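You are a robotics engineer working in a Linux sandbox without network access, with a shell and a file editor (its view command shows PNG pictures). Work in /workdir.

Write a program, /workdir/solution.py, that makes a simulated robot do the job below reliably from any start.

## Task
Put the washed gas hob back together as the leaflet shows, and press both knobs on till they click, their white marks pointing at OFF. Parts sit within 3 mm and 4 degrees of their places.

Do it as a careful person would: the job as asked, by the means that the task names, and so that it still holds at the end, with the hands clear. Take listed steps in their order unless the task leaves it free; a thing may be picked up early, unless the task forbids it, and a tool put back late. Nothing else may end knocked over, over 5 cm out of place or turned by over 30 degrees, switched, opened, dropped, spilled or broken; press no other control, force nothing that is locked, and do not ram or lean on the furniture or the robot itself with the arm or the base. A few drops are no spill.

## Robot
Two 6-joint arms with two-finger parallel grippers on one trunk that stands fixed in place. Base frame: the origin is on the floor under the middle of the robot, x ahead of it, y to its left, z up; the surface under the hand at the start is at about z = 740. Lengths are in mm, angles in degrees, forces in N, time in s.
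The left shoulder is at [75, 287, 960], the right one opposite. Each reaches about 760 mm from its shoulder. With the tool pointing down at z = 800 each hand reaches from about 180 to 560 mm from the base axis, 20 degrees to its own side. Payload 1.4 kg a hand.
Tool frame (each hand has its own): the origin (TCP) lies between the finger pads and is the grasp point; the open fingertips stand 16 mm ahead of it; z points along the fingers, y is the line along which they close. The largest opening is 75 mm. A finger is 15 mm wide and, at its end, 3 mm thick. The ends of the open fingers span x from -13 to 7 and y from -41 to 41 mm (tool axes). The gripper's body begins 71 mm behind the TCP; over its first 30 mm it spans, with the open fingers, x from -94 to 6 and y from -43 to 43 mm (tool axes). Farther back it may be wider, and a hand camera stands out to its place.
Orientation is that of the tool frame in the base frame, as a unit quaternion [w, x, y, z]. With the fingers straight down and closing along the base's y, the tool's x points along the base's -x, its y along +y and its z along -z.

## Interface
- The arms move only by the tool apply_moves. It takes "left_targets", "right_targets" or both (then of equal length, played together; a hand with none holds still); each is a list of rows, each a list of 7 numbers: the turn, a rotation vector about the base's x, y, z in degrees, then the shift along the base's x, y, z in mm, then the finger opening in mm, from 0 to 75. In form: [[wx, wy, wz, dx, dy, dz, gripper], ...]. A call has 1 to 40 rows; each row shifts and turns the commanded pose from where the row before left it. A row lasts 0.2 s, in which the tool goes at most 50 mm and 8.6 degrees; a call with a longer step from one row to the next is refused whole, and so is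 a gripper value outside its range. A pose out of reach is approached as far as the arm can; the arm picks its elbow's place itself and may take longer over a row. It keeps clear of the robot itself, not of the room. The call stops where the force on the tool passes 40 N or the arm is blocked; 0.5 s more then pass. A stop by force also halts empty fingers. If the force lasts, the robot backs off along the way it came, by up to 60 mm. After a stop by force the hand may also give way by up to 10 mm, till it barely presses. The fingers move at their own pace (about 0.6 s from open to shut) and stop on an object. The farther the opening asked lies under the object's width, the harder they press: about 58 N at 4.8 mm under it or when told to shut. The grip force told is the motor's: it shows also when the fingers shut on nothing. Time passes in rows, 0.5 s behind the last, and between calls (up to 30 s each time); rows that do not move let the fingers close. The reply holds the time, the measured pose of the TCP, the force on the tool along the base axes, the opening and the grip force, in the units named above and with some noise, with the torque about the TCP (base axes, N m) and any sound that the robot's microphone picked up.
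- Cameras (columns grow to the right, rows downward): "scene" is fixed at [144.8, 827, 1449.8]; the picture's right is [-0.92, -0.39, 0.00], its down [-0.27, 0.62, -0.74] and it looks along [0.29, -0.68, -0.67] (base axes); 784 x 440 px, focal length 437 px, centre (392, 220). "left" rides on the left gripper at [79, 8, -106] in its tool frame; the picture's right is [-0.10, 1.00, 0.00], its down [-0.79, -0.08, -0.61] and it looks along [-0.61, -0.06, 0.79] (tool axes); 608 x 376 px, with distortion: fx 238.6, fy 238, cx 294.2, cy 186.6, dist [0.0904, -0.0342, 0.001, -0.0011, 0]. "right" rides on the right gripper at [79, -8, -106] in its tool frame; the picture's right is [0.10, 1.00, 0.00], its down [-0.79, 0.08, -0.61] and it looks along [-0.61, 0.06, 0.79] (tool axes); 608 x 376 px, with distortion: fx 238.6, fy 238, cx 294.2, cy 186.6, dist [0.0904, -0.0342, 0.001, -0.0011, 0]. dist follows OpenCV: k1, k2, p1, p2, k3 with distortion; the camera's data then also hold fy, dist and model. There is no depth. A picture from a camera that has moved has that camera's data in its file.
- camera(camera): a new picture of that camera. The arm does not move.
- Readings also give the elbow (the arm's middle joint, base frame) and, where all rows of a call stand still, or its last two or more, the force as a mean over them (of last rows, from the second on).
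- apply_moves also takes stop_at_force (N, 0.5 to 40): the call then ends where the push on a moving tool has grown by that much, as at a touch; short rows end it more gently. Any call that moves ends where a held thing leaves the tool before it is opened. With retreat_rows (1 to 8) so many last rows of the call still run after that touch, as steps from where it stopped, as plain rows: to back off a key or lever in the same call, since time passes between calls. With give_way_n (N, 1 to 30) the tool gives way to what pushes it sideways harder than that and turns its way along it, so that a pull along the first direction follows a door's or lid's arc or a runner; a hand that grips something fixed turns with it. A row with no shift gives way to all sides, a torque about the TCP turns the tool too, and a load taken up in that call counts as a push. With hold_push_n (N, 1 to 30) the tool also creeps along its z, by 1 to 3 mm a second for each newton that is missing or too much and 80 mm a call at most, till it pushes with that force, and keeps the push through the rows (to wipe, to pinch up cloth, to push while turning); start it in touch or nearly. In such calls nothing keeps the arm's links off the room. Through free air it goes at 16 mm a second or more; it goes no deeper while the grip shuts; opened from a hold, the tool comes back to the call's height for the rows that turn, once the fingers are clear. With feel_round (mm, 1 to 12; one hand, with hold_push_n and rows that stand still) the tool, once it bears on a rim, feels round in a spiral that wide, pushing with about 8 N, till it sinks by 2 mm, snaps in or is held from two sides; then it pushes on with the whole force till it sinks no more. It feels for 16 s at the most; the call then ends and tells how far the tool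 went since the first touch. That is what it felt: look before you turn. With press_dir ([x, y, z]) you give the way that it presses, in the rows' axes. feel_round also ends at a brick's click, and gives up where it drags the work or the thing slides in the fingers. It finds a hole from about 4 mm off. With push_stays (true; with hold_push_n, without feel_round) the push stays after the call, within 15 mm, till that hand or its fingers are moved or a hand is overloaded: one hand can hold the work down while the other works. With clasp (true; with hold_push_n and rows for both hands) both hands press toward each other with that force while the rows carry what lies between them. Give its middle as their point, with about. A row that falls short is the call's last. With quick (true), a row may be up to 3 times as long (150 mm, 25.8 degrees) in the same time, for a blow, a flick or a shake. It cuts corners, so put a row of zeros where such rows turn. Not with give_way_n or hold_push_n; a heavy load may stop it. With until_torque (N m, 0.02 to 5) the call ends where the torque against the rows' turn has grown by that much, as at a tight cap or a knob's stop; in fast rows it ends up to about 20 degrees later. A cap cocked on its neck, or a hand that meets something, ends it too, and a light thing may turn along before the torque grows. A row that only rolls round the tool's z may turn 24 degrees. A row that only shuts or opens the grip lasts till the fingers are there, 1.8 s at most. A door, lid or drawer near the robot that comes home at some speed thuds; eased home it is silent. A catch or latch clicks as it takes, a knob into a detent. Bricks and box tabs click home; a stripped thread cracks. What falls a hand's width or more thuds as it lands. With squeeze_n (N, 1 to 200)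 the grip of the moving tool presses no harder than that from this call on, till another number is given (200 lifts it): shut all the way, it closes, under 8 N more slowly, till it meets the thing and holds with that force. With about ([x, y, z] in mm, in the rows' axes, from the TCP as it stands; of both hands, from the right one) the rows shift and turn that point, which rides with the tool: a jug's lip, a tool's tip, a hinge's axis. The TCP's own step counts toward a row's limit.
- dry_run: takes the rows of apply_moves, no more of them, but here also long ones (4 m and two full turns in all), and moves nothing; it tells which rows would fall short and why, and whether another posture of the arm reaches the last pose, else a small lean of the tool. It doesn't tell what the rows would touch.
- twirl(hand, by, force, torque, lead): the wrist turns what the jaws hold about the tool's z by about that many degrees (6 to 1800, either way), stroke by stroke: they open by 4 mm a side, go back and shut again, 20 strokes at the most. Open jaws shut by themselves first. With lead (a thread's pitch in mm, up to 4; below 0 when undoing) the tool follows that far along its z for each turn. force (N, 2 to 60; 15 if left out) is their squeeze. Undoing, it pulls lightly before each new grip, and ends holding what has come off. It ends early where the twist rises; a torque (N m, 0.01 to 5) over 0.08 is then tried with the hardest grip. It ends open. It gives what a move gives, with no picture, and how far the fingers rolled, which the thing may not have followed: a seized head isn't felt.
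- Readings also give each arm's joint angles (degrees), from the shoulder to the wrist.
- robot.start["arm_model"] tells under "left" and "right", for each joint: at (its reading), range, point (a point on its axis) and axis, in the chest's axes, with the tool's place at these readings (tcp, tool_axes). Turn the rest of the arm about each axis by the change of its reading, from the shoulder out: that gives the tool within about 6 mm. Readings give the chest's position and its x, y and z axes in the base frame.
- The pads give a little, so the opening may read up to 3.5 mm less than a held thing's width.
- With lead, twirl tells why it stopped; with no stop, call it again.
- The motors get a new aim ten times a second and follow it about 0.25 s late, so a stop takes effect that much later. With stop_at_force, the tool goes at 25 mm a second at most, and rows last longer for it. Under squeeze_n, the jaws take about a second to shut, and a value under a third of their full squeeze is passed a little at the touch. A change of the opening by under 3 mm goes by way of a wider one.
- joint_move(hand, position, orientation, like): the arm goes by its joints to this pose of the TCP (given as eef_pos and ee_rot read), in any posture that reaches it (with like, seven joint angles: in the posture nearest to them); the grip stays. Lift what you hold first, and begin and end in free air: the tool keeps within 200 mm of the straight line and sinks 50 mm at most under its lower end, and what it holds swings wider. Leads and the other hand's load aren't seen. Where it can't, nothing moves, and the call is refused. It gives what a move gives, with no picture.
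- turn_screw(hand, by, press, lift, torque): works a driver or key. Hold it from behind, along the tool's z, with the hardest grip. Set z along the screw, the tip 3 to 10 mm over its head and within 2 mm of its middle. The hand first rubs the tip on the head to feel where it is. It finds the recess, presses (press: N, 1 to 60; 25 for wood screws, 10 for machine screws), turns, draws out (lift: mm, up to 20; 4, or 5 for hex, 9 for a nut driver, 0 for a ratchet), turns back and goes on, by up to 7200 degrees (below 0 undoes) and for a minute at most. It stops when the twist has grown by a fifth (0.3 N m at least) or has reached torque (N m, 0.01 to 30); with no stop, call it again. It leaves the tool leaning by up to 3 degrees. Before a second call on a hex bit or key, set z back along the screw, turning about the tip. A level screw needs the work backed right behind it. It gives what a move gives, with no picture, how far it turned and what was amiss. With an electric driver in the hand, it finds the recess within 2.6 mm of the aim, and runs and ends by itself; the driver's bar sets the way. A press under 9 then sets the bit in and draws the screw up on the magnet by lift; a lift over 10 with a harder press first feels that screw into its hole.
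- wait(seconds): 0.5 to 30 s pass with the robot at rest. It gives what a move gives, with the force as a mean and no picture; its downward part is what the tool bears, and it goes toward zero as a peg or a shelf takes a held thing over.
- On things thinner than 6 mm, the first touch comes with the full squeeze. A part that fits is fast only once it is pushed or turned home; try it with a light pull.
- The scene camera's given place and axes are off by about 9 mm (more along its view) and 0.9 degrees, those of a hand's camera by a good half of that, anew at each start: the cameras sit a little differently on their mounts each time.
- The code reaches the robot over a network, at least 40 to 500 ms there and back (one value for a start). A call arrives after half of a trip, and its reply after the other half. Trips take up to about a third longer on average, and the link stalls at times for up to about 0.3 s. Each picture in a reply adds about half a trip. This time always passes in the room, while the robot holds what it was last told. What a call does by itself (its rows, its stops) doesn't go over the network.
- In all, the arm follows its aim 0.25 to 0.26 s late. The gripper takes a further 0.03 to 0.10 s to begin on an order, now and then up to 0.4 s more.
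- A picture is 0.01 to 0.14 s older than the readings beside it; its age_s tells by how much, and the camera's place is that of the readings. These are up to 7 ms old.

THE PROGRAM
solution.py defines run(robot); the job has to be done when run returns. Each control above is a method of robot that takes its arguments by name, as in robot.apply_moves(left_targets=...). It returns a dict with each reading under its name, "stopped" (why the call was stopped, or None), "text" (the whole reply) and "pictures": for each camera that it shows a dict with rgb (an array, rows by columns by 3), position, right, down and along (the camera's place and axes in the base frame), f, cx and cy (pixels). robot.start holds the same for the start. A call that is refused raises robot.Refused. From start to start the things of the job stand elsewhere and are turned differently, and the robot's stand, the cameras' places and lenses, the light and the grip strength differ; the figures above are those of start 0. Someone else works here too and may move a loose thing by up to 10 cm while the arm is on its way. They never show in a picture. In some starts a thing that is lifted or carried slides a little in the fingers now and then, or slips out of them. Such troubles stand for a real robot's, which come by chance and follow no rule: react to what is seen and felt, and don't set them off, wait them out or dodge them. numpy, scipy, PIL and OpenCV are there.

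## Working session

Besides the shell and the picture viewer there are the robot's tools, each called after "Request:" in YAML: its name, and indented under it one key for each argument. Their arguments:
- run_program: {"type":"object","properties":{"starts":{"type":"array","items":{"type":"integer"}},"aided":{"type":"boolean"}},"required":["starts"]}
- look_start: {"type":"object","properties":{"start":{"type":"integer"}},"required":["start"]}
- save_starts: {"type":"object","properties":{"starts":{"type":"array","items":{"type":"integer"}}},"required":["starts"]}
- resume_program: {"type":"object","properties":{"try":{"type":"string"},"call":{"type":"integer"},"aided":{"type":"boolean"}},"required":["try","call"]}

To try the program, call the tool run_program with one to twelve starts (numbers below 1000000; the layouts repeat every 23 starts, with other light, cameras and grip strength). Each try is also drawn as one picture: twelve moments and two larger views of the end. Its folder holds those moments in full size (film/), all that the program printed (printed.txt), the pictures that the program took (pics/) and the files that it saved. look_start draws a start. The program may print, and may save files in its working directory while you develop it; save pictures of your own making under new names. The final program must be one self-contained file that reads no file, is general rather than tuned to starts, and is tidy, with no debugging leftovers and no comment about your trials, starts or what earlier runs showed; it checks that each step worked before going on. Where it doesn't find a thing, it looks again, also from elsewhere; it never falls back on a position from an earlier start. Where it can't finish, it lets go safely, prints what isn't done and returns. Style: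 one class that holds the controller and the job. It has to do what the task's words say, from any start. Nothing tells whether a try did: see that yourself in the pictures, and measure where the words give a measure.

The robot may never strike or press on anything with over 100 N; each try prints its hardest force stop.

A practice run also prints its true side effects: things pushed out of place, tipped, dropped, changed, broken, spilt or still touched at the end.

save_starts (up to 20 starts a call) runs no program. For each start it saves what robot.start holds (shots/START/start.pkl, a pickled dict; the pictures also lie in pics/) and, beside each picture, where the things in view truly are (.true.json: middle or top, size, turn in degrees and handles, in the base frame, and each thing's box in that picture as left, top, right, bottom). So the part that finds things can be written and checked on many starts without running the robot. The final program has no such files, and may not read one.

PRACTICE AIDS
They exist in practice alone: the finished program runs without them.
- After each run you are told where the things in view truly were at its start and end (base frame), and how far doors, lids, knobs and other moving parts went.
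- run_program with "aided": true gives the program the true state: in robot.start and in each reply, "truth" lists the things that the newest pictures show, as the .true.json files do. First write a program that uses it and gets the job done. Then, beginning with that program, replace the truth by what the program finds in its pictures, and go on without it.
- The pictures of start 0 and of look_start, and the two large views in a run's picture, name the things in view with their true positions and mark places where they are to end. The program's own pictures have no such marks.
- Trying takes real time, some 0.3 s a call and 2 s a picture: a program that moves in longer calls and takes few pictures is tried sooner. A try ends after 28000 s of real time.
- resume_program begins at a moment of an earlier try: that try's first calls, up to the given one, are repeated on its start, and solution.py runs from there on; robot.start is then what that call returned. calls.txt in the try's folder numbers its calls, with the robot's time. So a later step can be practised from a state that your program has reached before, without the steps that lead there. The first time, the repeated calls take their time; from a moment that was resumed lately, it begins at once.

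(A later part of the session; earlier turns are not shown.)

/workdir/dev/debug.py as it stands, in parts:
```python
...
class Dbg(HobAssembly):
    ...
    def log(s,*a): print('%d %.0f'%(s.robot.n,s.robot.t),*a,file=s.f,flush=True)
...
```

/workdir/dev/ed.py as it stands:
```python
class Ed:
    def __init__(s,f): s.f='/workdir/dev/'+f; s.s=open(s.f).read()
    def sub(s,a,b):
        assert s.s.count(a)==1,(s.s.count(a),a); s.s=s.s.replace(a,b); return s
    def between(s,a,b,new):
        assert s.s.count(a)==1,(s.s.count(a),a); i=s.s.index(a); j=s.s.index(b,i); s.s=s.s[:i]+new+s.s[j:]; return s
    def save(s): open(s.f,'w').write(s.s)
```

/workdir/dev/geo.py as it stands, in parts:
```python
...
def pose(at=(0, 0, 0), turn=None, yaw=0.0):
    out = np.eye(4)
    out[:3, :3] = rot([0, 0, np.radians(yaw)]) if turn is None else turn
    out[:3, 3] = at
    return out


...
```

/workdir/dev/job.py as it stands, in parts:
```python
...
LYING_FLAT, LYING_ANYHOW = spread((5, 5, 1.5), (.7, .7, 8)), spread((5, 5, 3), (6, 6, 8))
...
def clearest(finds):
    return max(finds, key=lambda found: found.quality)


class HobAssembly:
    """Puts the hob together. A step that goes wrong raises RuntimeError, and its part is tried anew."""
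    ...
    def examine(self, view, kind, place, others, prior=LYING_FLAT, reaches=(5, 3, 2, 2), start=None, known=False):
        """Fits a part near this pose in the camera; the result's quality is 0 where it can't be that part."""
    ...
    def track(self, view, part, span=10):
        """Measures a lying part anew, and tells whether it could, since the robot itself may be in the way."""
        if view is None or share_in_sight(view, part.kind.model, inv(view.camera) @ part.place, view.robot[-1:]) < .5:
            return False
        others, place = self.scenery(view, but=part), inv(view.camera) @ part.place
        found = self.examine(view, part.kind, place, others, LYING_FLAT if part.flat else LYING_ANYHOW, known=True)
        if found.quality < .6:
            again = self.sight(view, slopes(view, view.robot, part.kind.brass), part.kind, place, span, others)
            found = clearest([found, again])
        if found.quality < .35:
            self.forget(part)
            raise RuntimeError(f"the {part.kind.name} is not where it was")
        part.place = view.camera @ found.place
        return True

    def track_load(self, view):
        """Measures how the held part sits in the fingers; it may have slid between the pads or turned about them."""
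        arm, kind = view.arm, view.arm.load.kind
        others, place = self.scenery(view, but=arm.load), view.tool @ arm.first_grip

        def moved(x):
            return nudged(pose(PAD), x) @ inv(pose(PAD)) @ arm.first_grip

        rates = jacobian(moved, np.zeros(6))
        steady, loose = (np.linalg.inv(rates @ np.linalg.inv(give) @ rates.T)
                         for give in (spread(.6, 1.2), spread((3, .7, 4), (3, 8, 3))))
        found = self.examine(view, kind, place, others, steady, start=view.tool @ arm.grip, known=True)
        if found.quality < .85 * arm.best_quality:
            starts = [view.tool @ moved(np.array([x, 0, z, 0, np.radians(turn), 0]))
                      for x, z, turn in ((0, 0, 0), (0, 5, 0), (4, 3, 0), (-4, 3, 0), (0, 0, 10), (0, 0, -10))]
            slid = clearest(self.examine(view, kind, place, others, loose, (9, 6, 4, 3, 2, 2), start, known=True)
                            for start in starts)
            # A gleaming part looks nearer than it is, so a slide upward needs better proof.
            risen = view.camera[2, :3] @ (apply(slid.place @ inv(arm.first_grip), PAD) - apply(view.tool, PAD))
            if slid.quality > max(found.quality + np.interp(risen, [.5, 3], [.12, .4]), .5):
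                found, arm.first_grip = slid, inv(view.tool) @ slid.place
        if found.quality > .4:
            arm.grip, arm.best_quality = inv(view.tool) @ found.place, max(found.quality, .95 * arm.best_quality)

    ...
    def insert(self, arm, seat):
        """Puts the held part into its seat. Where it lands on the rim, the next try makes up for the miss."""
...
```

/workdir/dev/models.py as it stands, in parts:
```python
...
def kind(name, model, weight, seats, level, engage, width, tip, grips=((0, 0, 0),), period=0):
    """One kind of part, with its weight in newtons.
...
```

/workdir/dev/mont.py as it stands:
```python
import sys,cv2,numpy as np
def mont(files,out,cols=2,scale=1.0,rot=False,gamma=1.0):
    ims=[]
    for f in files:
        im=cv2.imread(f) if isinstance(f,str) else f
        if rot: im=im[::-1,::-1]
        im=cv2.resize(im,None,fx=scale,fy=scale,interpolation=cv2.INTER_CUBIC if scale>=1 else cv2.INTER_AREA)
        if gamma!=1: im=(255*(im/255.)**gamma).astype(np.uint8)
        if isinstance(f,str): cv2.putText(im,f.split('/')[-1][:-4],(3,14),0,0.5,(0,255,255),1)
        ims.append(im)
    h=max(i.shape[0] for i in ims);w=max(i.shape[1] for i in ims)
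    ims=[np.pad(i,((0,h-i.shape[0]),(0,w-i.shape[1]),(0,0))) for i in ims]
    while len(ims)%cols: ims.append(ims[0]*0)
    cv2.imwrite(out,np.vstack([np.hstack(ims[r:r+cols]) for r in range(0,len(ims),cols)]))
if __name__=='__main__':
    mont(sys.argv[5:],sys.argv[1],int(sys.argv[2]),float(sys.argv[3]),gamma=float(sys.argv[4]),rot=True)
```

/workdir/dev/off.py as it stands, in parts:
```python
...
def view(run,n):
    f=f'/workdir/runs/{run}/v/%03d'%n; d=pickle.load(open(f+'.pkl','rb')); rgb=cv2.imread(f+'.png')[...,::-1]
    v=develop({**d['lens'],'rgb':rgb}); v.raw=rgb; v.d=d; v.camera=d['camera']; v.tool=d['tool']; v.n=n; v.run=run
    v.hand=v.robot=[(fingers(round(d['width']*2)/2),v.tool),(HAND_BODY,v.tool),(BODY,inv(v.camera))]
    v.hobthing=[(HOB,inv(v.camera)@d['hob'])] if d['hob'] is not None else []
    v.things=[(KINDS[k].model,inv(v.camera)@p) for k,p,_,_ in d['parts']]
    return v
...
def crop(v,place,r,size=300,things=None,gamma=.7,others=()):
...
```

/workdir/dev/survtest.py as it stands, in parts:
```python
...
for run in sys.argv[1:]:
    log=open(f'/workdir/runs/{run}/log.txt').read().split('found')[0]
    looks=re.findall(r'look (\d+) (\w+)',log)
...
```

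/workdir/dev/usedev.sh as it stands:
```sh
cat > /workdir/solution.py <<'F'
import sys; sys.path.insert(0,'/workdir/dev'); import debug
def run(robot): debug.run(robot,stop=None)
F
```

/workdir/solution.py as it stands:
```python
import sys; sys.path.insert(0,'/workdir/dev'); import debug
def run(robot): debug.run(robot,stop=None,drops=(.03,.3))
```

```bash
cd /workdir; for r in runs/042_*; do echo == $r; grep -E "DROP|TROUBLE|SEARCH|found|SEATED|heard|leant|END|Trace" $r/log.txt | awk '$1>35' | grep -v "on purpose" | cut -c1-130; done
```

```text
== runs/042_start25
43 127 DROP drip ring 0.17 [435.4 377.7 842.2]
44 128   REPLY ['heard: thud']
47 133 SEARCH drip ring [437.7 377.8 846.8]
49 136   found drip ring [434.7 377.5 739.7] yaw -0 q 0.67
70 174 SEATED drip ring True [0.3 0.9 -0.3 | 0.0 0.1 0.0]
82 199 DROP drip ring 0.09 [ 435.9 -446.3  797.9]
86 205 SEARCH drip ring [ 437.6 -447.8  801.5]
88 208   found drip ring [ 437.8 -447.   739.5] yaw -0 q 0.52
112 248 SEATED drip ring True [-0.0 -1.0 -0.2 | 0.1 0.1 0.0]
125 281 DROP large burner crown 0.27 [ 367.  -282.   847.5]
126 283   REPLY ["left hand out of reach, approached as far as the arm can: row 1 (row 1: the arm can't take that pose from this p
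130 288 SEARCH large burner crown [ 366.2 -280.9  844.8]
134 302   found large burner crown [ 382.3 -288.4  739.7] yaw 0 q 0.75
180 371 SEATED large burner crown True [0.6 -0.7 0.9 | -0.4 -1.4 -0.0]
191 390 DROP small burner crown 0.21 [383.6  82.2 842.6]
192 391   REPLY ['heard: thud']
195 396 SEARCH small burner crown [385.3  84.1 848.2]
198 409   found small burner crown [431.2  96.7 739.7] yaw -0 q 0.70
205 428 TROUBLE the small burner crown is not where it was
207 432 SEARCH small burner crown [425.8  93.5 739.3]
211 447   found small burner crown [430.2  97.7 739.5] yaw 0 q 0.68
218 467 TROUBLE the small burner crown is not where it was
220 471 SEARCH small burner crown [422.3  93.1 739.6]
224 485   found small burner crown [429.9  97.9 739.6] yaw -0 q 0.69
231 506 TROUBLE the small burner crown is not where it was
233 510 SEARCH small burner crown [420.4  97.1 739.4]
237 524   found small burner crown [429.9  97.8 739.7] yaw -0 q 0.70
242 535 TROUBLE the small burner crown is not where it was
244 539 SEARCH small burner crown [426.2  94.6 739.3]
246 543   found small burner crown [429.9  97.8 739.6] yaw -0 q 0.68
250 560 TROUBLE the small burner crown is not where it was
252 564 SEARCH small burner crown [429.9  97.8 739.6]
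256 578   found small burner crown [430.3  97.9 739.5] yaw 0 q 0.70
263 600 TROUBLE the small burner crown is not where it was
265 603 SEARCH small burner crown [425.5  94.  739.2]
269 618   found small burner crown [430.2  97.7 739.6] yaw 0 q 0.67
271 624 TROUBLE the small burner crown is not where it was
273 628 SEARCH small burner crown [430.2  97.7 739.6]
275 632   found small burner crown [430.6  97.3 739.5] yaw 0 q 0.62
277 639 TROUBLE the small burner crown is not where it was
279 643 SEARCH small burner crown [430.6  97.3 739.5]
281 647   found small burner crown [430.6  97.8 739.5] yaw 0 q 0.67
285 665 TROUBLE the small burner crown is not where it was
287 668 SEARCH small burner crown [430.6  97.8 739.5]
291 683   found small burner crown [430.7  97.5 739.5] yaw -0 q 0.58
301 709 TROUBLE the fingers closed to 0.0 mm on the small burner crown
303 712 SEARCH small burner crown [419.7  81.9 739.1]
307 728   found small burner crown [440.3  98.4 739.4] yaw 0 q 0.48
311 745 TROUBLE the small burner crown is not where it was
313 749 SEARCH small burner crown [440.3  98.4 739.4]
317 764   found small burner crown [440.4  98.7 739.5] yaw 0 q 0.47
319 771 TROUBLE the small burner crown is not where it was
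321 775 SEARCH small burner crown [440.4  98.7 739.5]
323 779   found small burner crown [440.5  98.4 739.4] yaw 0 q 0.48
327 797 TROUBLE the small burner crown is not where it was
332 813 END real 525s cpu 104
== runs/042_start27
41 135 DROP drip ring 0.26 [299.8 365.  851.4]
42 136   REPLY ['heard: thud']
45 141 SEARCH drip ring [300.2 364.9 851.4]
47 145   found drip ring [301.4 362.8 740.2] yaw -0 q 0.68
74 195 SEATED drip ring True [0.4 -0.9 -0.3 | -0.0 0.1 -0.0]
84 218 DROP drip ring 0.13 [ 331.8 -414.3  811.1]
88 225 SEARCH drip ring [ 334.  -415.2  813.7]
90 229   found drip ring [ 332.  -414.1  739.7] yaw -0 q 0.60
113 274 SEATED drip ring True [-0.4 -1.4 -0.4 | 0.1 0.2 -0.0]
124 306 DROP large burner crown 0.26 [ 287.  -295.6  851.7]
125 307   REPLY ['heard: thud']
128 313 SEARCH large burner crown [ 288.8 -299.9  862.4]
147 370   found pan support [ 496.9 -389.4  741. ] yaw 15 q 0.90
147 370   found large burner cap [316.  130.4 739.8] yaw 0 q 0.90
147 370   found pan support [523.7 267.7 740.7] yaw 12 q 0.88
147 370   found hob knob [302.1 -39.1 739.5] yaw 93 q 0.87
147 370   found hob knob [ 358.4 -302.5  739.6] yaw -53 q 0.87
147 370   found knob bezel [ 300.7 -107.1  739.7] yaw -0 q 0.83
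147 370   found small burner cap [ 284.5 -219.8  739.9] yaw 0 q 0.78
147 370   found large burner crown [ 286.2 -301.1  740.2] yaw 0 q 0.77
147 370   found knob bezel [316.9  22.3 740.1] yaw -0 q 0.74
147 370   found small burner crown [329.1 237.7 740.3] yaw -0 q 0.68
169 447 SEATED large burner crown True [0.3 0.5 0.8 | 0.2 -0.1 -0.0]
180 467 DROP small burner crown 0.14 [329.3 237.2 826.5]
181 468   REPLY ['heard: thud']
184 473 SEARCH small burner crown [331.  240.8 833. ]
188 488   found small burner crown [303.8 184.3 739.6] yaw -0 q 0.70
241 584 TROUBLE the small burner crown does not go down into its place
264 628 TROUBLE the fingers closed to 0.0 mm on the small burner crown
266 632 SEARCH small burner crown [304.7 178.5 737.8]
270 647   found small burner crown [313.3 201.  739.6] yaw -0 q 0.66
337 762 TROUBLE the small burner crown does not go down into its place
377 849 SEATED small burner crown True [-0.1 -0.2 0.5 | 0.2 -0.0 -0.0]
386 868 DROP large burner cap 0.04 [315.2 132.1 774.8]
390 875 SEARCH large burner cap [315.9 131.3 775.8]
392 878   found large burner cap [287.3 142.8 739.5] yaw 0 q 0.89
412 916 SEATED large burner cap True [-0.2 -0.3 0.2 | -0.1 -0.1 -0.0]
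422 942 DROP small burner cap 0.26 [ 282.8 -219.4  853.6]
423 944   REPLY ['heard: thud']
426 949 SEARCH small burner cap [ 284.7 -218.8  856.5]
432 960   found small burner cap [ 227.2 -235.3  740. ] yaw -0 q 0.35
498 1070 TROUBLE the small burner cap does not go down into its place
565 1196 TROUBLE the small burner cap does not go down into its place
636 1324 TROUBLE the small burner cap does not go down into its place
701 1443 TROUBLE the small burner cap does not go down into its place
773 1576 TROUBLE the small burner cap does not go down into its place
839 1695 TROUBLE the small burner cap does not go down into its place
901 1812 TROUBLE the small burner cap does not go down into its place
989 1958 TROUBLE the small burner cap does not go down into its place
1046 2060 TROUBLE the small burner cap does not go down into its place
1107 2178 TROUBLE the small burner cap does not go down into its place
1184 2320 TROUBLE the small burner cap does not go down into its place
1248 2446 TROUBLE the small burner cap does not go down into its place
1304 2558 TROUBLE the small burner cap does not go down into its place
1315 2591 END real 2035s cpu 309
```

```bash
cd /workdir; grep -E "^(198|203|205) .*look" runs/042_start25/log.txt | cut -c1-60; grep -E "^(188|377|432|390|392) .*look" runs/042_start27/log.txt | cut -c1-60; python3 - <<'E'
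import sys,re; sys.path.insert(0,'/workdir/dev')
from off import *
ims=[]
for run,call,k in (('042_start25',201,2),('042_start27',191,2),('042_start27',377,2),('042_start27',435,4)):
    L=[l.split() for l in open(f'runs/{run}/log.txt') if ' look ' in l]
    n=int(next(l for l in L if int(l[0])>=call)[3]); v=view(run,n)
    p=[p for kk,p,_,_ in v.d['parts'] if kk==k][0]
    ims.append(crop(v,inv(v.camera)@p@pose((0,0,10)),45,size=300))
cv2.imwrite('/tmp/p.png',np.hstack(ims))
E
```

```text
198 409 look 71 left hob 0.87 609 innov [0.2 -0.6 0.1 | 0.1 
205 428 look 73 right hob 0.92 123 innov [0.1 -0.3 0.0 | 0.0
188 488 look 66 left hob 0.89 602 innov [-0.4 0.8 0.2 | -0.1
377 849 look 144 left hob 0.85 144 innov [0.6 0.1 0.4 | -0.0
392 878 look 148 left hob 0.88 313 innov [0.0 -0.1 -0.0 | 0.
432 960 look 162 right hob 0.94 608 innov [-0.1 0.4 -0.0 | -
```

View /tmp/p.png

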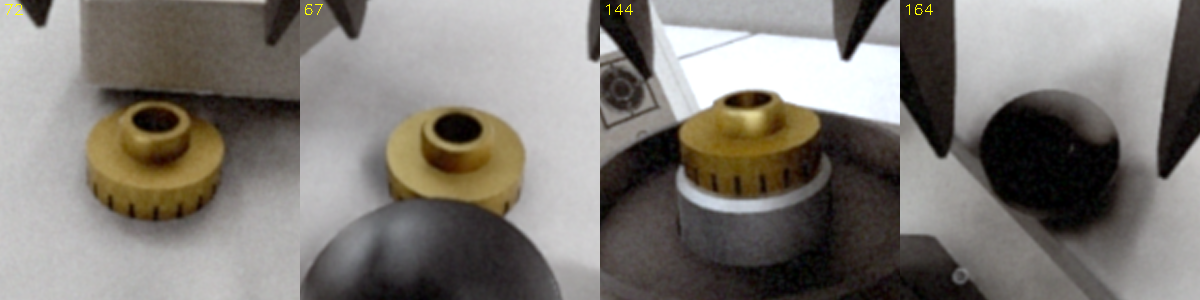

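```bash
cd /workdir; cat > /tmp/flip.py <<'E'
import sys,re,glob; sys.path.insert(0,'/workdir/dev')
from off import *
from collections import defaultdict
H=HobAssembly.__new__(HobAssembly); names=[k.name for k in KINDS]
def over(kind): return pose((0,0,kind.height),rot([np.pi,0,0]))
res=defaultdict(list)
for run in sys.argv[1:]:
    L=open(f'/workdir/runs/{run}/log.txt').read().split('\n')
    for i,l in enumerate(L):
        m=re.match(r'\d+ \d+ PLAN (.*?) (left|right) grip',l)
        if not m: continue
        k=names.index(m.group(1)); kind=KINDS[k]
        if k in (5,6): continue
        j=next((j for j in range(i,min(i+8,len(L))) if ' look ' in L[j]),None)
        if j is None: continue
        n=int(L[j].split()[3]); v=view(run,n)
        c=[(np.linalg.norm((inv(v.camera)@p)[:3,3]),ii) for ii,(kk,p,h,s) in enumerate(v.d['parts']) if kk==k and s is None]
        if not c: continue
        ii=min(c)[1]; others=v.hand+v.hobthing+[t for x,t in enumerate(v.things) if x!=ii]; place=v.things[ii][1]
        up=H.examine(v,kind,place,others,LYING_FLAT,known=True)
        fs=[H.examine(v,kind,up.place@pose(s)@over(kind),others,LYING_FLAT,(8,5,3,2,2),known=True) for s in ((0,0,0),(6,0,0),(-6,0,0),(0,6,0),(0,-6,0))]
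        res[k].append((round(float(max(f.quality for f in fs)-up.quality),2),round(float(up.quality),2),run[4:],n))
for k in sorted(res): print(names[k],len(res[k]),sorted(res[k],reverse=True)[:(22 if k==2 else 7)])
E
python3 /tmp/flip.py $(ls runs | grep -E "^0(2[6-9]|30|32|41|42)_")
```

```text
drip ring 85 [(0.12, 0.05, 'start13', 24), (-0.04, 0.46, 'start26', 15), (-0.04, 0.04, 'start11', 15), (-0.08, 0.64, 'start17', 15), (-0.1, 0.67, 'start40', 31), (-0.1, 0.47, 'start27', 30), (-0.11, 0.68, 'start14', 15)]
large burner crown 52 [(0.06, 0.1, 'start109', 32), (0.02, 0.19, 'start9', 194), (0.0, 0.0, 'start9', 157), (-0.3, 0.72, 'start109', 33), (-0.33, 0.73, 'start40', 47), (-0.35, 0.73, 'start17', 34), (-0.38, 0.75, 'start86', 36)]
small burner crown 62 [(0.66, 0.15, 'start25', 84), (0.64, 0.09, 'start27', 133), (0.58, 0.15, 'start25', 95), (0.52, 0.31, 'start27', 100), (0.51, 0.2, 'start25', 89), (0.49, 0.18, 'start25', 103), (0.47, 0.25, 'start25', 78), (0.47, 0.22, 'start25', 99), (0.47, 0.19, 'start25', 81), (0.45, 0.27, 'start25', 93), (0.44, 0.27, 'start25', 101), (0.43, 0.32, 'start25', 75), (0.41, 0.24, 'start25', 86), (0.41, 0.21, 'start25', 91), (0.34, 0.42, 'start27', 67), (0.34, 0.34, 'start25', 72), (0.28, 0.46, 'start27', 93), (0.0, 0.0, 'start28', 48), (-0.19, 0.93, 'start17', 72), (-0.19, 0.77, 'start63', 44), (-0.2, 0.6, 'start12', 43), (-0.23, 0.82, 'start17', 48)]
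large burner cap 46 [(0.17, 0.0, 'start40', 72), (0.0, 0.0, 'start86', 61), (0.0, 0.0, 'start63', 52), (0.0, 0.0, 'start48', 51), (0.0, 0.0, 'start40', 93), (0.0, 0.0, 'start40', 81), (0.0, 0.0, 'start40', 73)]
small burner cap 53 [(0.2, 0.4, 'start30', 58), (0.17, 0.57, 'start109', 80), (0.06, 0.6, 'start27', 455), (0.05, 0.86, 'start27', 163), (0.0, 0.52, 'start27', 224), (0.0, 0.0, 'start31', 70), (-0.08, 0.75, 'start4', 76)]
hob knob 81 [(0.51, 0.0, 'start0', 121), (0.0, 0.0, 'start0', 127), (-0.07, 0.07, 'start6', 126), (-0.34, 0.96, 'start40', 169), (-0.43, 0.94, 'start4', 133), (-0.44, 0.99, 'start30', 116), (-0.46, 0.98, 'start22', 130)]
```

```bash
cd /workdir/dev; PYTHONPATH=. python3 - <<'E'
from ed import Ed
e=Ed('job.py')
e.sub('''            found = clearest([found, again])
''','''            found = clearest([found, again])
            if part.kind.brass and self.quality_overturned(view, part.kind, place, others) > max(found.quality + .2, .6):
                raise RuntimeError(f"the {part.kind.name} lies upside down")
'''.replace("self.quality_overturned","self.overturned"))
e.sub('''    def track_load(self, view):
''','''    def overturned(self, view, kind, place, others):
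        """How well the picture shows a part lying upside down about this pose in the camera."""
        place = place @ pose((0, 0, kind.height), rot([np.pi, 0, 0]))
        return clearest(self.examine(view, kind, place @ pose((x, y, 0)), others, reaches=(8, 5, 3, 2, 2), known=True)
                        for x in (-6, 0, 6) for y in (-6, 0, 6)).quality

    def track_load(self, view):
''')
e.save()
E
cd ..; sed -i 's/if k in (5,6): continue/if k not in (1,2): continue/; s/^        fs=.*/        fs=[SimpleNamespace(quality=H.overturned(v,kind,place,others))]/' /tmp/flip.py; python3 /tmp/flip.py $(ls runs | grep -E "^0(2[6-9]|30|32|41|42)_"); awk 'length($0)>120' dev/job.py; sh dev/usedev.sh
```

```text
large burner crown 52 [(0.15, 0.1, 'start109', 32), (0.04, 0.19, 'start9', 194), (0.0, 0.0, 'start9', 157), (-0.29, 0.75, 'start24', 39), (-0.31, 0.72, 'start109', 33), (-0.34, 0.73, 'start40', 47), (-0.35, 0.73, 'start17', 34)]
small burner crown 62 [(0.69, 0.09, 'start27', 133), (0.63, 0.15, 'start25', 84), (0.58, 0.15, 'start25', 95), (0.52, 0.31, 'start27', 100), (0.5, 0.2, 'start25', 89), (0.5, 0.18, 'start25', 103), (0.47, 0.19, 'start25', 81), (0.46, 0.22, 'start25', 99), (0.45, 0.27, 'start25', 101), (0.45, 0.27, 'start25', 93), (0.43, 0.25, 'start25', 78), (0.42, 0.32, 'start25', 75), (0.42, 0.24, 'start25', 86), (0.42, 0.21, 'start25', 91), (0.36, 0.34, 'start25', 72), (0.34, 0.42, 'start27', 67), (0.29, 0.46, 'start27', 93), (0.0, 0.0, 'start28', 48), (-0.16, 0.77, 'start63', 44), (-0.2, 0.93, 'start17', 72), (-0.23, 0.83, 'start86', 50), (-0.24, 0.6, 'start12', 43)]
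```

Request:
run_program:
  starts: [202,203,204,205,206,207,208,209,210,211]
  aided: true

```text
start 202: the program ran to its end; ended at 911 s after 419 calls; force stops 0; side effects: none; picture: runs/043_start202/film.png
truly, at the start (base frame, mm): gas hob middle [573.0, 0.0, 776.0], turned -84.0 degrees; drip ring middle [441.0, 419.0, 748.0], turned 17.0 degrees; large burner crown middle [376.0, -257.0, 749.0], turned 132.0 degrees; large burner cap middle [373.0, 202.0, 748.0], turned 92.0 degrees; pan support middle [670.0, 364.0, 765.0], turned 122.0 degrees; knob bezel middle [365.0, 83.0, 744.0], turned -101.0 degrees; drip ring middle [499.0, -409.0, 748.0], turned 147.0 degrees; small burner crown middle [502.0, 306.0, 749.0], turned 176.0 degrees; small burner cap middle [358.0, -152.0, 748.0], turned -77.0 degrees; pan support middle [761.0, -346.0, 765.0], turned 62.0 degrees; knob bezel middle [363.0, -85.0, 744.0], turned -94.0 degrees; hob knob middle [384.0, 4.0, 755.0], turned -47.0 degrees; hob knob middle [552.0, -285.0, 755.0], turned -81.0 degrees; colander middle [280.0, 830.0, 953.0], turned 110.0 degrees
truly, at the end (base frame, mm): gas hob middle [573.0, 0.0, 776.0], turned -84.0 degrees; drip ring middle [598.0, 95.0, 798.0], turned -27.0 degrees; large burner crown middle [597.0, 95.0, 811.0], turned 171.0 degrees; large burner cap middle [597.0, 95.0, 822.0], turned 108.0 degrees; pan support middle [597.0, 96.0, 815.0], turned 96.0 degrees; knob bezel middle [476.0, 83.0, 794.0], turned -74.0 degrees; drip ring middle [617.0, -89.0, 798.0], turned -165.0 degrees; small burner crown middle [617.0, -89.0, 811.0], turned 123.0 degrees; small burner cap middle [617.0, -89.0, 822.0], turned -111.0 degrees;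 pan support middle [617.0, -89.0, 815.0], turned 96.0 degrees; knob bezel middle [494.0, -102.0, 794.0], turned -117.0 degrees; hob knob middle [476.0, 83.0, 814.0], turned -85.0 degrees; hob knob middle [495.0, -102.0, 814.0], turned -85.0 degrees
Trying again: the right arm was stopped: stopped in row 8 (right hand): the arm was blocked; the commanded pose is now the measured one
Trying again: the right arm was stopped: stopped in row 8 (right hand): the arm was blocked; the commanded pose is now the measured one
Trying again: the right arm was stopped: stopped in row 8 (right hand): the arm was blocked; the commanded pose is now the measured one
Trying again: the pan support is not where it was
The hob is put together.

start 203: the program ran to its end; ended at 774 s after 307 calls; force stops 0; side effects: none; picture: runs/043_start203/film.png
truly, at the start (base frame, mm): gas hob middle [508.0, 70.0, 776.0], turned -90.0 degrees; drip ring middle [365.0, 459.0, 748.0], turned 101.0 degrees; large burner crown middle [316.0, -248.0, 749.0], turned -175.0 degrees; large burner cap middle [336.0, 237.0, 748.0], turned 0.0 degrees; pan support middle [626.0, 377.0, 765.0], turned -159.0 degrees; knob bezel middle [318.0, 108.0, 744.0], turned 4.0 degrees; drip ring middle [378.0, -352.0, 748.0], turned -178.0 degrees; small burner crown middle [448.0, 334.0, 749.0], turned -23.0 degrees; small burner cap middle [338.0, -124.0, 748.0], turned -99.0 degrees; pan support middle [561.0, -253.0, 765.0], turned -148.0 degrees; knob bezel middle [294.0, -51.0, 744.0], turned 39.0 degrees; hob knob middle [335.0, 45.0, 755.0], turned 93.0 degrees; hob knob middle [415.0, -231.0, 755.0], turned -41.0 degrees
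truly, at the end (base frame, mm): gas hob middle [508.0, 70.0, 776.0], turned -90.0 degrees; drip ring middle [543.0, 161.0, 798.0], turned 61.0 degrees; large burner crown middle [543.0, 163.0, 811.0], turned -125.0 degrees; large burner cap middle [542.0, 163.0, 822.0], turned 9.0 degrees; pan support middle [543.0, 162.0, 815.0], turned -180.0 degrees; knob bezel middle [421.0, 162.0, 794.0], turned 24.0 degrees; drip ring middle [544.0, -23.0, 798.0], turned -124.0 degrees; small burner crown middle [542.0, -24.0, 811.0], turned -53.0 degrees; small burner cap middle [542.0, -23.0, 822.0], turned -102.0 degrees; pan support middle [543.0, -23.0, 815.0], turned -180.0 degrees; knob bezel middle [421.0, -24.0, 794.0], turned 9.0 degrees; hob knob middle [420.0, 163.0, 814.0], turned -90.0 degrees; hob knob middle [420.0, -23.0, 814.0], turned -91.0 degrees
The hob is put together.

start 204: the program ran to its end; ended at 731 s after 363 calls; force stops 0; side effects: none; picture: runs/043_start204/film.png
truly, at the start (base frame, mm): gas hob middle [480.0, -3.0, 776.0], turned -88.0 degrees; drip ring middle [308.0, 403.0, 748.0], turned 21.0 degrees; large burner crown middle [287.0, -240.0, 749.0], turned -18.0 degrees; large burner cap middle [268.0, 140.0, 748.0], turned -2.0 degrees; pan support middle [566.0, 330.0, 765.0], turned -152.0 degrees; knob bezel middle [426.0, 265.0, 744.0], turned -3.0 degrees; drip ring middle [297.0, -428.0, 748.0], turned -176.0 degrees; small burner crown middle [332.0, 255.0, 749.0], turned -18.0 degrees; small burner cap middle [286.0, -134.0, 748.0], turned -26.0 degrees; pan support middle [635.0, -340.0, 765.0], turned 163.0 degrees; knob bezel middle [303.0, -55.0, 744.0], turned -179.0 degrees; hob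 knob middle [295.0, 29.0, 755.0], turned -113.0 degrees; hob knob middle [424.0, -369.0, 755.0], turned -168.0 degrees
truly, at the end (base frame, mm): gas hob middle [480.0, -3.0, 776.0], turned -88.0 degrees; drip ring middle [512.0, 90.0, 798.0], turned -27.0 degrees; large burner crown middle [512.0, 91.0, 811.0], turned 25.0 degrees; large burner cap middle [511.0, 91.0, 822.0], turned 41.0 degrees; pan support middle [511.0, 92.0, 815.0], turned -178.0 degrees; knob bezel middle [390.0, 87.0, 794.0], turned -20.0 degrees; drip ring middle [517.0, -94.0, 798.0], turned -124.0 degrees; small burner crown middle [518.0, -95.0, 811.0], turned -63.0 degrees; small burner cap middle [518.0, -95.0, 822.0], turned -45.0 degrees; pan support middle [518.0, -94.0, 815.0], turned -178.0 degrees; knob bezel middle [396.0, -99.0, 794.0], turned 173.0 degrees; hob knob middle [389.0, 87.0, 814.0], turned -88.0 degrees; hob knob middle [396.0, -99.0, 814.0], turned -88.0 degrees
The hob is put together.

start 205: the program ran to its end; ended at 848 s after 381 calls; force stops 0; side effects: none; picture: runs/043_start205/film.png
truly, at the start (base frame, mm): gas hob middle [658.0, 3.0, 776.0], turned -89.0 degrees; drip ring middle [432.0, 414.0, 748.0], turned -73.0 degrees; large burner crown middle [424.0, -235.0, 749.0], turned -92.0 degrees; large burner cap middle [449.0, 202.0, 748.0], turned -81.0 degrees; pan support middle [641.0, 328.0, 765.0], turned 61.0 degrees; knob bezel middle [430.0, 67.0, 744.0], turned -128.0 degrees; drip ring middle [542.0, -367.0, 748.0], turned -82.0 degrees; small burner crown middle [463.0, 294.0, 749.0], turned 97.0 degrees; small burner cap middle [489.0, -122.0, 748.0], turned -96.0 degrees; pan support middle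 [718.0, -318.0, 765.0], turned -21.0 degrees; knob bezel middle [402.0, -58.0, 744.0], turned 108.0 degrees; hob knob middle [467.0, -30.0, 755.0], turned -96.0 degrees; hob knob middle [580.0, -261.0, 755.0], turned -135.0 degrees
truly, at the end (base frame, mm): gas hob middle [658.0, 3.0, 776.0], turned -89.0 degrees; drip ring middle [691.0, 96.0, 798.0], turned -129.0 degrees; large burner crown middle [691.0, 96.0, 811.0], turned -49.0 degrees; large burner cap middle [691.0, 96.0, 822.0], turned -88.0 degrees; pan support middle [691.0, 96.0, 815.0], turned 91.0 degrees; knob bezel middle [569.0, 94.0, 794.0], turned -117.0 degrees; drip ring middle [694.0, -89.0, 798.0], turned -39.0 degrees; small burner crown middle [693.0, -90.0, 811.0], turned 61.0 degrees; small burner cap middle [693.0, -90.0, 822.0], turned -95.0 degrees; pan support middle [693.0, -90.0, 815.0], turned 1.0 degrees; knob bezel middle [572.0, -91.0, 794.0], turned 130.0 degrees; hob knob middle [568.0, 94.0, 814.0], turned -90.0 degrees; hob knob middle [572.0, -92.0, 814.0], turned -90.0 degrees
Trying again: the knob bezel is not where it was
The hob is put together.

start 206: the program ran to its end; ended at 784 s after 325 calls; force stops 0; side effects: none; picture: runs/043_start206/film.png
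truly, at the start (base frame, mm): gas hob middle [536.0, -19.0, 776.0], turned -88.0 degrees; drip ring middle [476.0, 293.0, 748.0], turned 161.0 degrees; large burner crown middle [349.0, -309.0, 749.0], turned -1.0 degrees; large burner cap middle [322.0, 156.0, 748.0], turned -115.0 degrees; pan support middle [690.0, 298.0, 765.0], turned -148.0 degrees; knob bezel middle [354.0, 38.0, 744.0], turned 126.0 degrees; drip ring middle [361.0, -428.0, 748.0], turned -115.0 degrees; small burner crown middle [358.0, 347.0, 749.0], turned 2.0 degrees; small burner cap middle [352.0, -158.0, 748.0], turned -3.0 degrees; pan support middle [537.0, -361.0, 765.0], turned 97.0 degrees; knob bezel middle [325.0, -236.0, 744.0], turned 116.0 degrees; hob knob middle [304.0, -45.0, 755.0], turned 104.0 degrees; hob knob middle [421.0, -302.0, 755.0], turned -60.0 degrees
truly, at the end (base frame, mm): gas hob middle [537.0, -19.0, 776.0], turned -88.0 degrees; drip ring middle [569.0, 74.0, 798.0], turned 158.0 degrees; large burner crown middle [569.0, 75.0, 811.0], turned 92.0 degrees; large burner cap middle [569.0, 75.0, 822.0], turned -73.0 degrees; pan support middle [569.0, 75.0, 815.0], turned -178.0 degrees; knob bezel middle [446.0, 71.0, 794.0], turned 118.0 degrees; drip ring middle [574.0, -112.0, 798.0], turned -73.0 degrees; small burner crown middle [574.0, -111.0, 811.0], turned -107.0 degrees; small burner cap middle [574.0, -111.0, 822.0], turned -10.0 degrees; pan support middle [574.0, -111.0, 815.0], turned 92.0 degrees; knob bezel middle [451.0, -115.0, 794.0], turned 107.0 degrees; hob knob middle [446.0, 71.0, 814.0], turned -88.0 degrees; hob knob middle [451.0, -115.0, 814.0], turned -89.0 degrees
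The hob is put together.

start 207: the program ran to its end; ended at 625 s after 301 calls; force stops 0; side effects: none; picture: runs/043_start207/film.png
truly, at the start (base frame, mm): gas hob middle [491.0, 98.0, 776.0], turned -89.0 degrees; drip ring middle [371.0, 455.0, 748.0], turned -127.0 degrees; large burner crown middle [322.0, -153.0, 749.0], turned -89.0 degrees; large burner cap middle [318.0, 145.0, 748.0], turned -85.0 degrees; pan support middle [560.0, 410.0, 765.0], turned -84.0 degrees; knob bezel middle [396.0, 337.0, 744.0], turned -94.0 degrees; drip ring middle [317.0, -355.0, 748.0], turned -88.0 degrees; small burner crown middle [298.0, 319.0, 749.0], turned -93.0 degrees; small burner cap middle [306.0, -29.0, 748.0], turned -57.0 degrees; pan support middle [491.0, -197.0, 765.0], turned 102.0 degrees; knob bezel middle [266.0, 42.0, 744.0], turned 105.0 degrees; hob knob middle [245.0, 154.0, 755.0], turned -159.0 degrees; hob knob middle [344.0, -244.0, 755.0], turned -16.0 degrees; leaflet middle [738.0, 92.0, 873.0], turned -89.0 degrees
truly, at the end (base frame, mm): gas hob middle [491.0, 98.0, 776.0], turned -89.0 degrees; drip ring middle [523.0, 192.0, 798.0], turned -157.0 degrees; large burner crown middle [524.0, 191.0, 811.0], turned -48.0 degrees; large burner cap middle [524.0, 191.0, 822.0], turned -95.0 degrees; pan support middle [524.0, 192.0, 815.0], turned -89.0 degrees; knob bezel middle [401.0, 190.0, 794.0], turned -153.0 degrees; drip ring middle [526.0, 5.0, 798.0], turned -5.0 degrees; small burner crown middle [526.0, 5.0, 811.0], turned -52.0 degrees; small burner cap middle [527.0, 5.0, 822.0], turned -26.0 degrees; pan support middle [526.0, 6.0, 815.0], turned 91.0 degrees; knob bezel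 middle [403.0, 4.0, 794.0], turned 146.0 degrees; hob knob middle [402.0, 190.0, 814.0], turned -90.0 degrees; hob knob middle [404.0, 4.0, 814.0], turned -89.0 degrees
The hob is put together.

start 208: the program ran to its end; ended at 943 s after 482 calls; force stops 0; side effects: none; picture: runs/043_start208/film.png
truly, at the start (base frame, mm): gas hob middle [615.0, -40.0, 776.0], turned -90.0 degrees; drip ring middle [502.0, 332.0, 748.0], turned 124.0 degrees; large burner crown middle [454.0, -301.0, 749.0], turned -87.0 degrees; large burner cap middle [415.0, 124.0, 748.0], turned -103.0 degrees; pan support middle [682.0, 289.0, 765.0], turned -86.0 degrees; knob bezel middle [452.0, 44.0, 744.0], turned -98.0 degrees; drip ring middle [532.0, -424.0, 748.0], turned -154.0 degrees; small burner crown middle [471.0, 207.0, 749.0], turned -41.0 degrees; small burner cap middle [405.0, -175.0, 748.0], turned -85.0 degrees; pan support middle [755.0, -386.0, 765.0], turned 138.0 degrees; knob bezel middle [443.0, -111.0, 744.0], turned -106.0 degrees; hob knob middle [441.0, -29.0, 755.0], turned 88.0 degrees; hob knob middle [556.0, -313.0, 755.0], turned 22.0 degrees
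truly, at the end (base frame, mm): gas hob middle [615.0, -40.0, 776.0], turned -90.0 degrees; drip ring middle [648.0, 53.0, 798.0], turned 119.0 degrees; large burner crown middle [650.0, 53.0, 811.0], turned -36.0 degrees; large burner cap middle [650.0, 53.0, 822.0], turned -93.0 degrees; pan support middle [649.0, 53.0, 815.0], turned -90.0 degrees; knob bezel middle [527.0, 52.0, 794.0], turned -128.0 degrees; drip ring middle [650.0, -133.0, 798.0], turned -107.0 degrees; small burner crown middle [649.0, -134.0, 811.0], turned -114.0 degrees; small burner cap middle [650.0, -134.0, 822.0], turned -85.0 degrees; pan support middle [649.0, -133.0, 815.0], turned -179.0 degrees; knob bezel middle [528.0, -133.0, 794.0], turned -95.0 degrees; hob knob middle [527.0, 53.0, 814.0], turned -89.0 degrees; hob knob middle [527.0, -133.0, 814.0], turned -89.0 degrees
Trying again: the small burner crown does not go down into its place
Trying again: the small burner crown is not where it was
The hob is put together.

start 209: the program ran to its end; ended at 785 s after 390 calls; force stops 0; side effects: none; picture: runs/043_start209/film.png
truly, at the start (base frame, mm): gas hob middle [580.0, -61.0, 776.0], turned -89.0 degrees; drip ring middle [429.0, 377.0, 748.0], turned -168.0 degrees; large burner crown middle [335.0, -291.0, 749.0], turned -42.0 degrees; large burner cap middle [429.0, 237.0, 748.0], turned 15.0 degrees; pan support middle [697.0, 281.0, 765.0], turned 169.0 degrees; knob bezel middle [386.0, -195.0, 744.0], turned 145.0 degrees; drip ring middle [417.0, -448.0, 748.0], turned -77.0 degrees; small burner crown middle [368.0, 85.0, 749.0], turned 146.0 degrees; small burner cap middle [450.0, -299.0, 748.0], turned -94.0 degrees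; pan support middle [689.0, -357.0, 765.0], turned -100.0 degrees; knob bezel middle [369.0, -119.0, 744.0], turned -27.0 degrees; hob knob middle [414.0, -18.0, 755.0], turned -155.0 degrees; hob knob middle [559.0, -448.0, 755.0], turned 67.0 degrees; potato middle [580.0, 740.0, 937.0], turned 90.0 degrees
truly, at the end (base frame, mm): gas hob middle [580.0, -61.0, 776.0], turned -89.0 degrees; drip ring middle [612.0, 31.0, 798.0], turned 174.0 degrees; large burner crown middle [613.0, 32.0, 811.0], turned 45.0 degrees; large burner cap middle [613.0, 32.0, 822.0], turned -3.0 degrees; pan support middle [612.0, 32.0, 815.0], turned -179.0 degrees; knob bezel middle [494.0, -155.0, 794.0], turned 126.0 degrees; drip ring middle [616.0, -154.0, 798.0], turned -25.0 degrees; small burner crown middle [615.0, -154.0, 811.0], turned 117.0 degrees; small burner cap middle [615.0, -155.0, 822.0], turned -123.0 degrees; pan support middle [616.0, -153.0, 815.0], turned -89.0 degrees; knob bezel middle [489.0, 30.0, 794.0], turned 2.0 degrees; hob knob middle [490.0, 30.0, 814.0], turned -89.0 degrees; hob knob middle [493.0, -156.0, 814.0], turned -89.0 degrees
Trying again: the left arm was stopped: stopped in row 7 (left hand): the held thing left the tool; the commanded pose is now the measured one
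The hob is put together.

start 210: the program ran to its end; ended at 724 s after 340 calls; force stops 0; side effects: none; picture: runs/043_start210/film.png
truly, at the start (base frame, mm): gas hob middle [492.0, 12.0, 776.0], turned -95.0 degrees; drip ring middle [441.0, 365.0, 748.0], turned -48.0 degrees; large burner crown middle [267.0, -249.0, 749.0], turned -94.0 degrees; large burner cap middle [275.0, 190.0, 748.0], turned -79.0 degrees; pan support middle [632.0, 351.0, 765.0], turned 159.0 degrees; knob bezel middle [291.0, 15.0, 744.0], turned -83.0 degrees; drip ring middle [301.0, -388.0, 748.0], turned 165.0 degrees; small burner crown middle [303.0, 304.0, 749.0], turned 151.0 degrees; small burner cap middle [264.0, -162.0, 748.0], turned -105.0 degrees; pan support middle [502.0, -358.0, 765.0], turned -121.0 degrees; knob bezel middle [303.0, -51.0, 744.0], turned -105.0 degrees; hob knob middle [280.0, 89.0, 755.0], turned 78.0 degrees; hob knob middle [342.0, -278.0, 755.0], turned -45.0 degrees; potato middle [480.0, 790.0, 937.0], turned 90.0 degrees
truly, at the end (base frame, mm): gas hob middle [492.0, 12.0, 776.0], turned -95.0 degrees; drip ring middle [534.0, 101.0, 798.0], turned -82.0 degrees; large burner crown middle [534.0, 102.0, 811.0], turned -39.0 degrees; large burner cap middle [533.0, 102.0, 822.0], turned -4.0 degrees; pan support middle [535.0, 102.0, 815.0], turned 175.0 degrees; knob bezel middle [412.0, 113.0, 794.0], turned -36.0 degrees; drip ring middle [518.0, -83.0, 798.0], turned -126.0 degrees; small burner crown middle [518.0, -83.0, 811.0], turned 27.0 degrees; small burner cap middle [518.0, -83.0, 822.0], turned -139.0 degrees; pan support middle [517.0, -83.0, 815.0], turned -95.0 degrees; knob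 bezel middle [397.0, -73.0, 794.0], turned -140.0 degrees; hob knob middle [412.0, 113.0, 814.0], turned -94.0 degrees; hob knob middle [396.0, -73.0, 814.0], turned -95.0 degrees
Trying again: the right arm was stopped: stopped in row 7 (right hand): the held thing left the tool; the commanded pose is now the measured one
Trying again: the pan support is not where it was
The hob is put together.

start 211: the program ran to its end; ended at 898 s after 465 calls; force stops 0; side effects: none; picture: runs/043_start211/film.png
truly, at the start (base frame, mm): gas hob middle [487.0, -27.0, 776.0], turned -88.0 degrees; drip ring middle [289.0, 371.0, 748.0], turned 140.0 degrees; large burner crown middle [267.0, -293.0, 749.0], turned 83.0 degrees; large burner cap middle [309.0, 136.0, 748.0], turned -176.0 degrees; pan support middle [515.0, 276.0, 765.0], turned 103.0 degrees; knob bezel middle [312.0, 29.0, 744.0], turned -115.0 degrees; drip ring middle [328.0, -409.0, 748.0], turned -178.0 degrees; small burner crown middle [321.0, 243.0, 749.0], turned 56.0 degrees; small burner cap middle [283.0, -215.0, 748.0], turned -80.0 degrees; pan support middle [499.0, -381.0, 765.0], turned -164.0 degrees; knob bezel middle [298.0, -102.0, 744.0], turned -58.0 degrees; hob knob middle [298.0, -35.0, 755.0], turned 96.0 degrees; hob knob middle [358.0, -297.0, 755.0], turned -51.0 degrees
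truly, at the end (base frame, mm): gas hob middle [487.0, -27.0, 776.0], turned -88.0 degrees; drip ring middle [518.0, 68.0, 798.0], turned 60.0 degrees; large burner crown middle [518.0, 67.0, 811.0], turned 135.0 degrees; large burner cap middle [518.0, 67.0, 822.0], turned 165.0 degrees; pan support middle [518.0, 67.0, 815.0], turned 92.0 degrees; knob bezel middle [396.0, 63.0, 794.0], turned -113.0 degrees; drip ring middle [524.0, -118.0, 798.0], turned -135.0 degrees; small burner crown middle [281.0, -219.0, 749.0], turned 58.0 degrees; small burner cap middle [522.0, -119.0, 811.0], turned -8.0 degrees; pan support middle [524.0, -119.0, 815.0], turned -88.0 degrees; knob bezel middle [403.0, -123.0, 794.0], turned -78.0 degrees; hob knob middle [396.0, 63.0, 814.0], turned -88.0 degrees; hob knob middle [402.0, -123.0, 814.0], turned -88.0 degrees
Trying again: the small burner cap does not go down into its place
The hob is put together.
```

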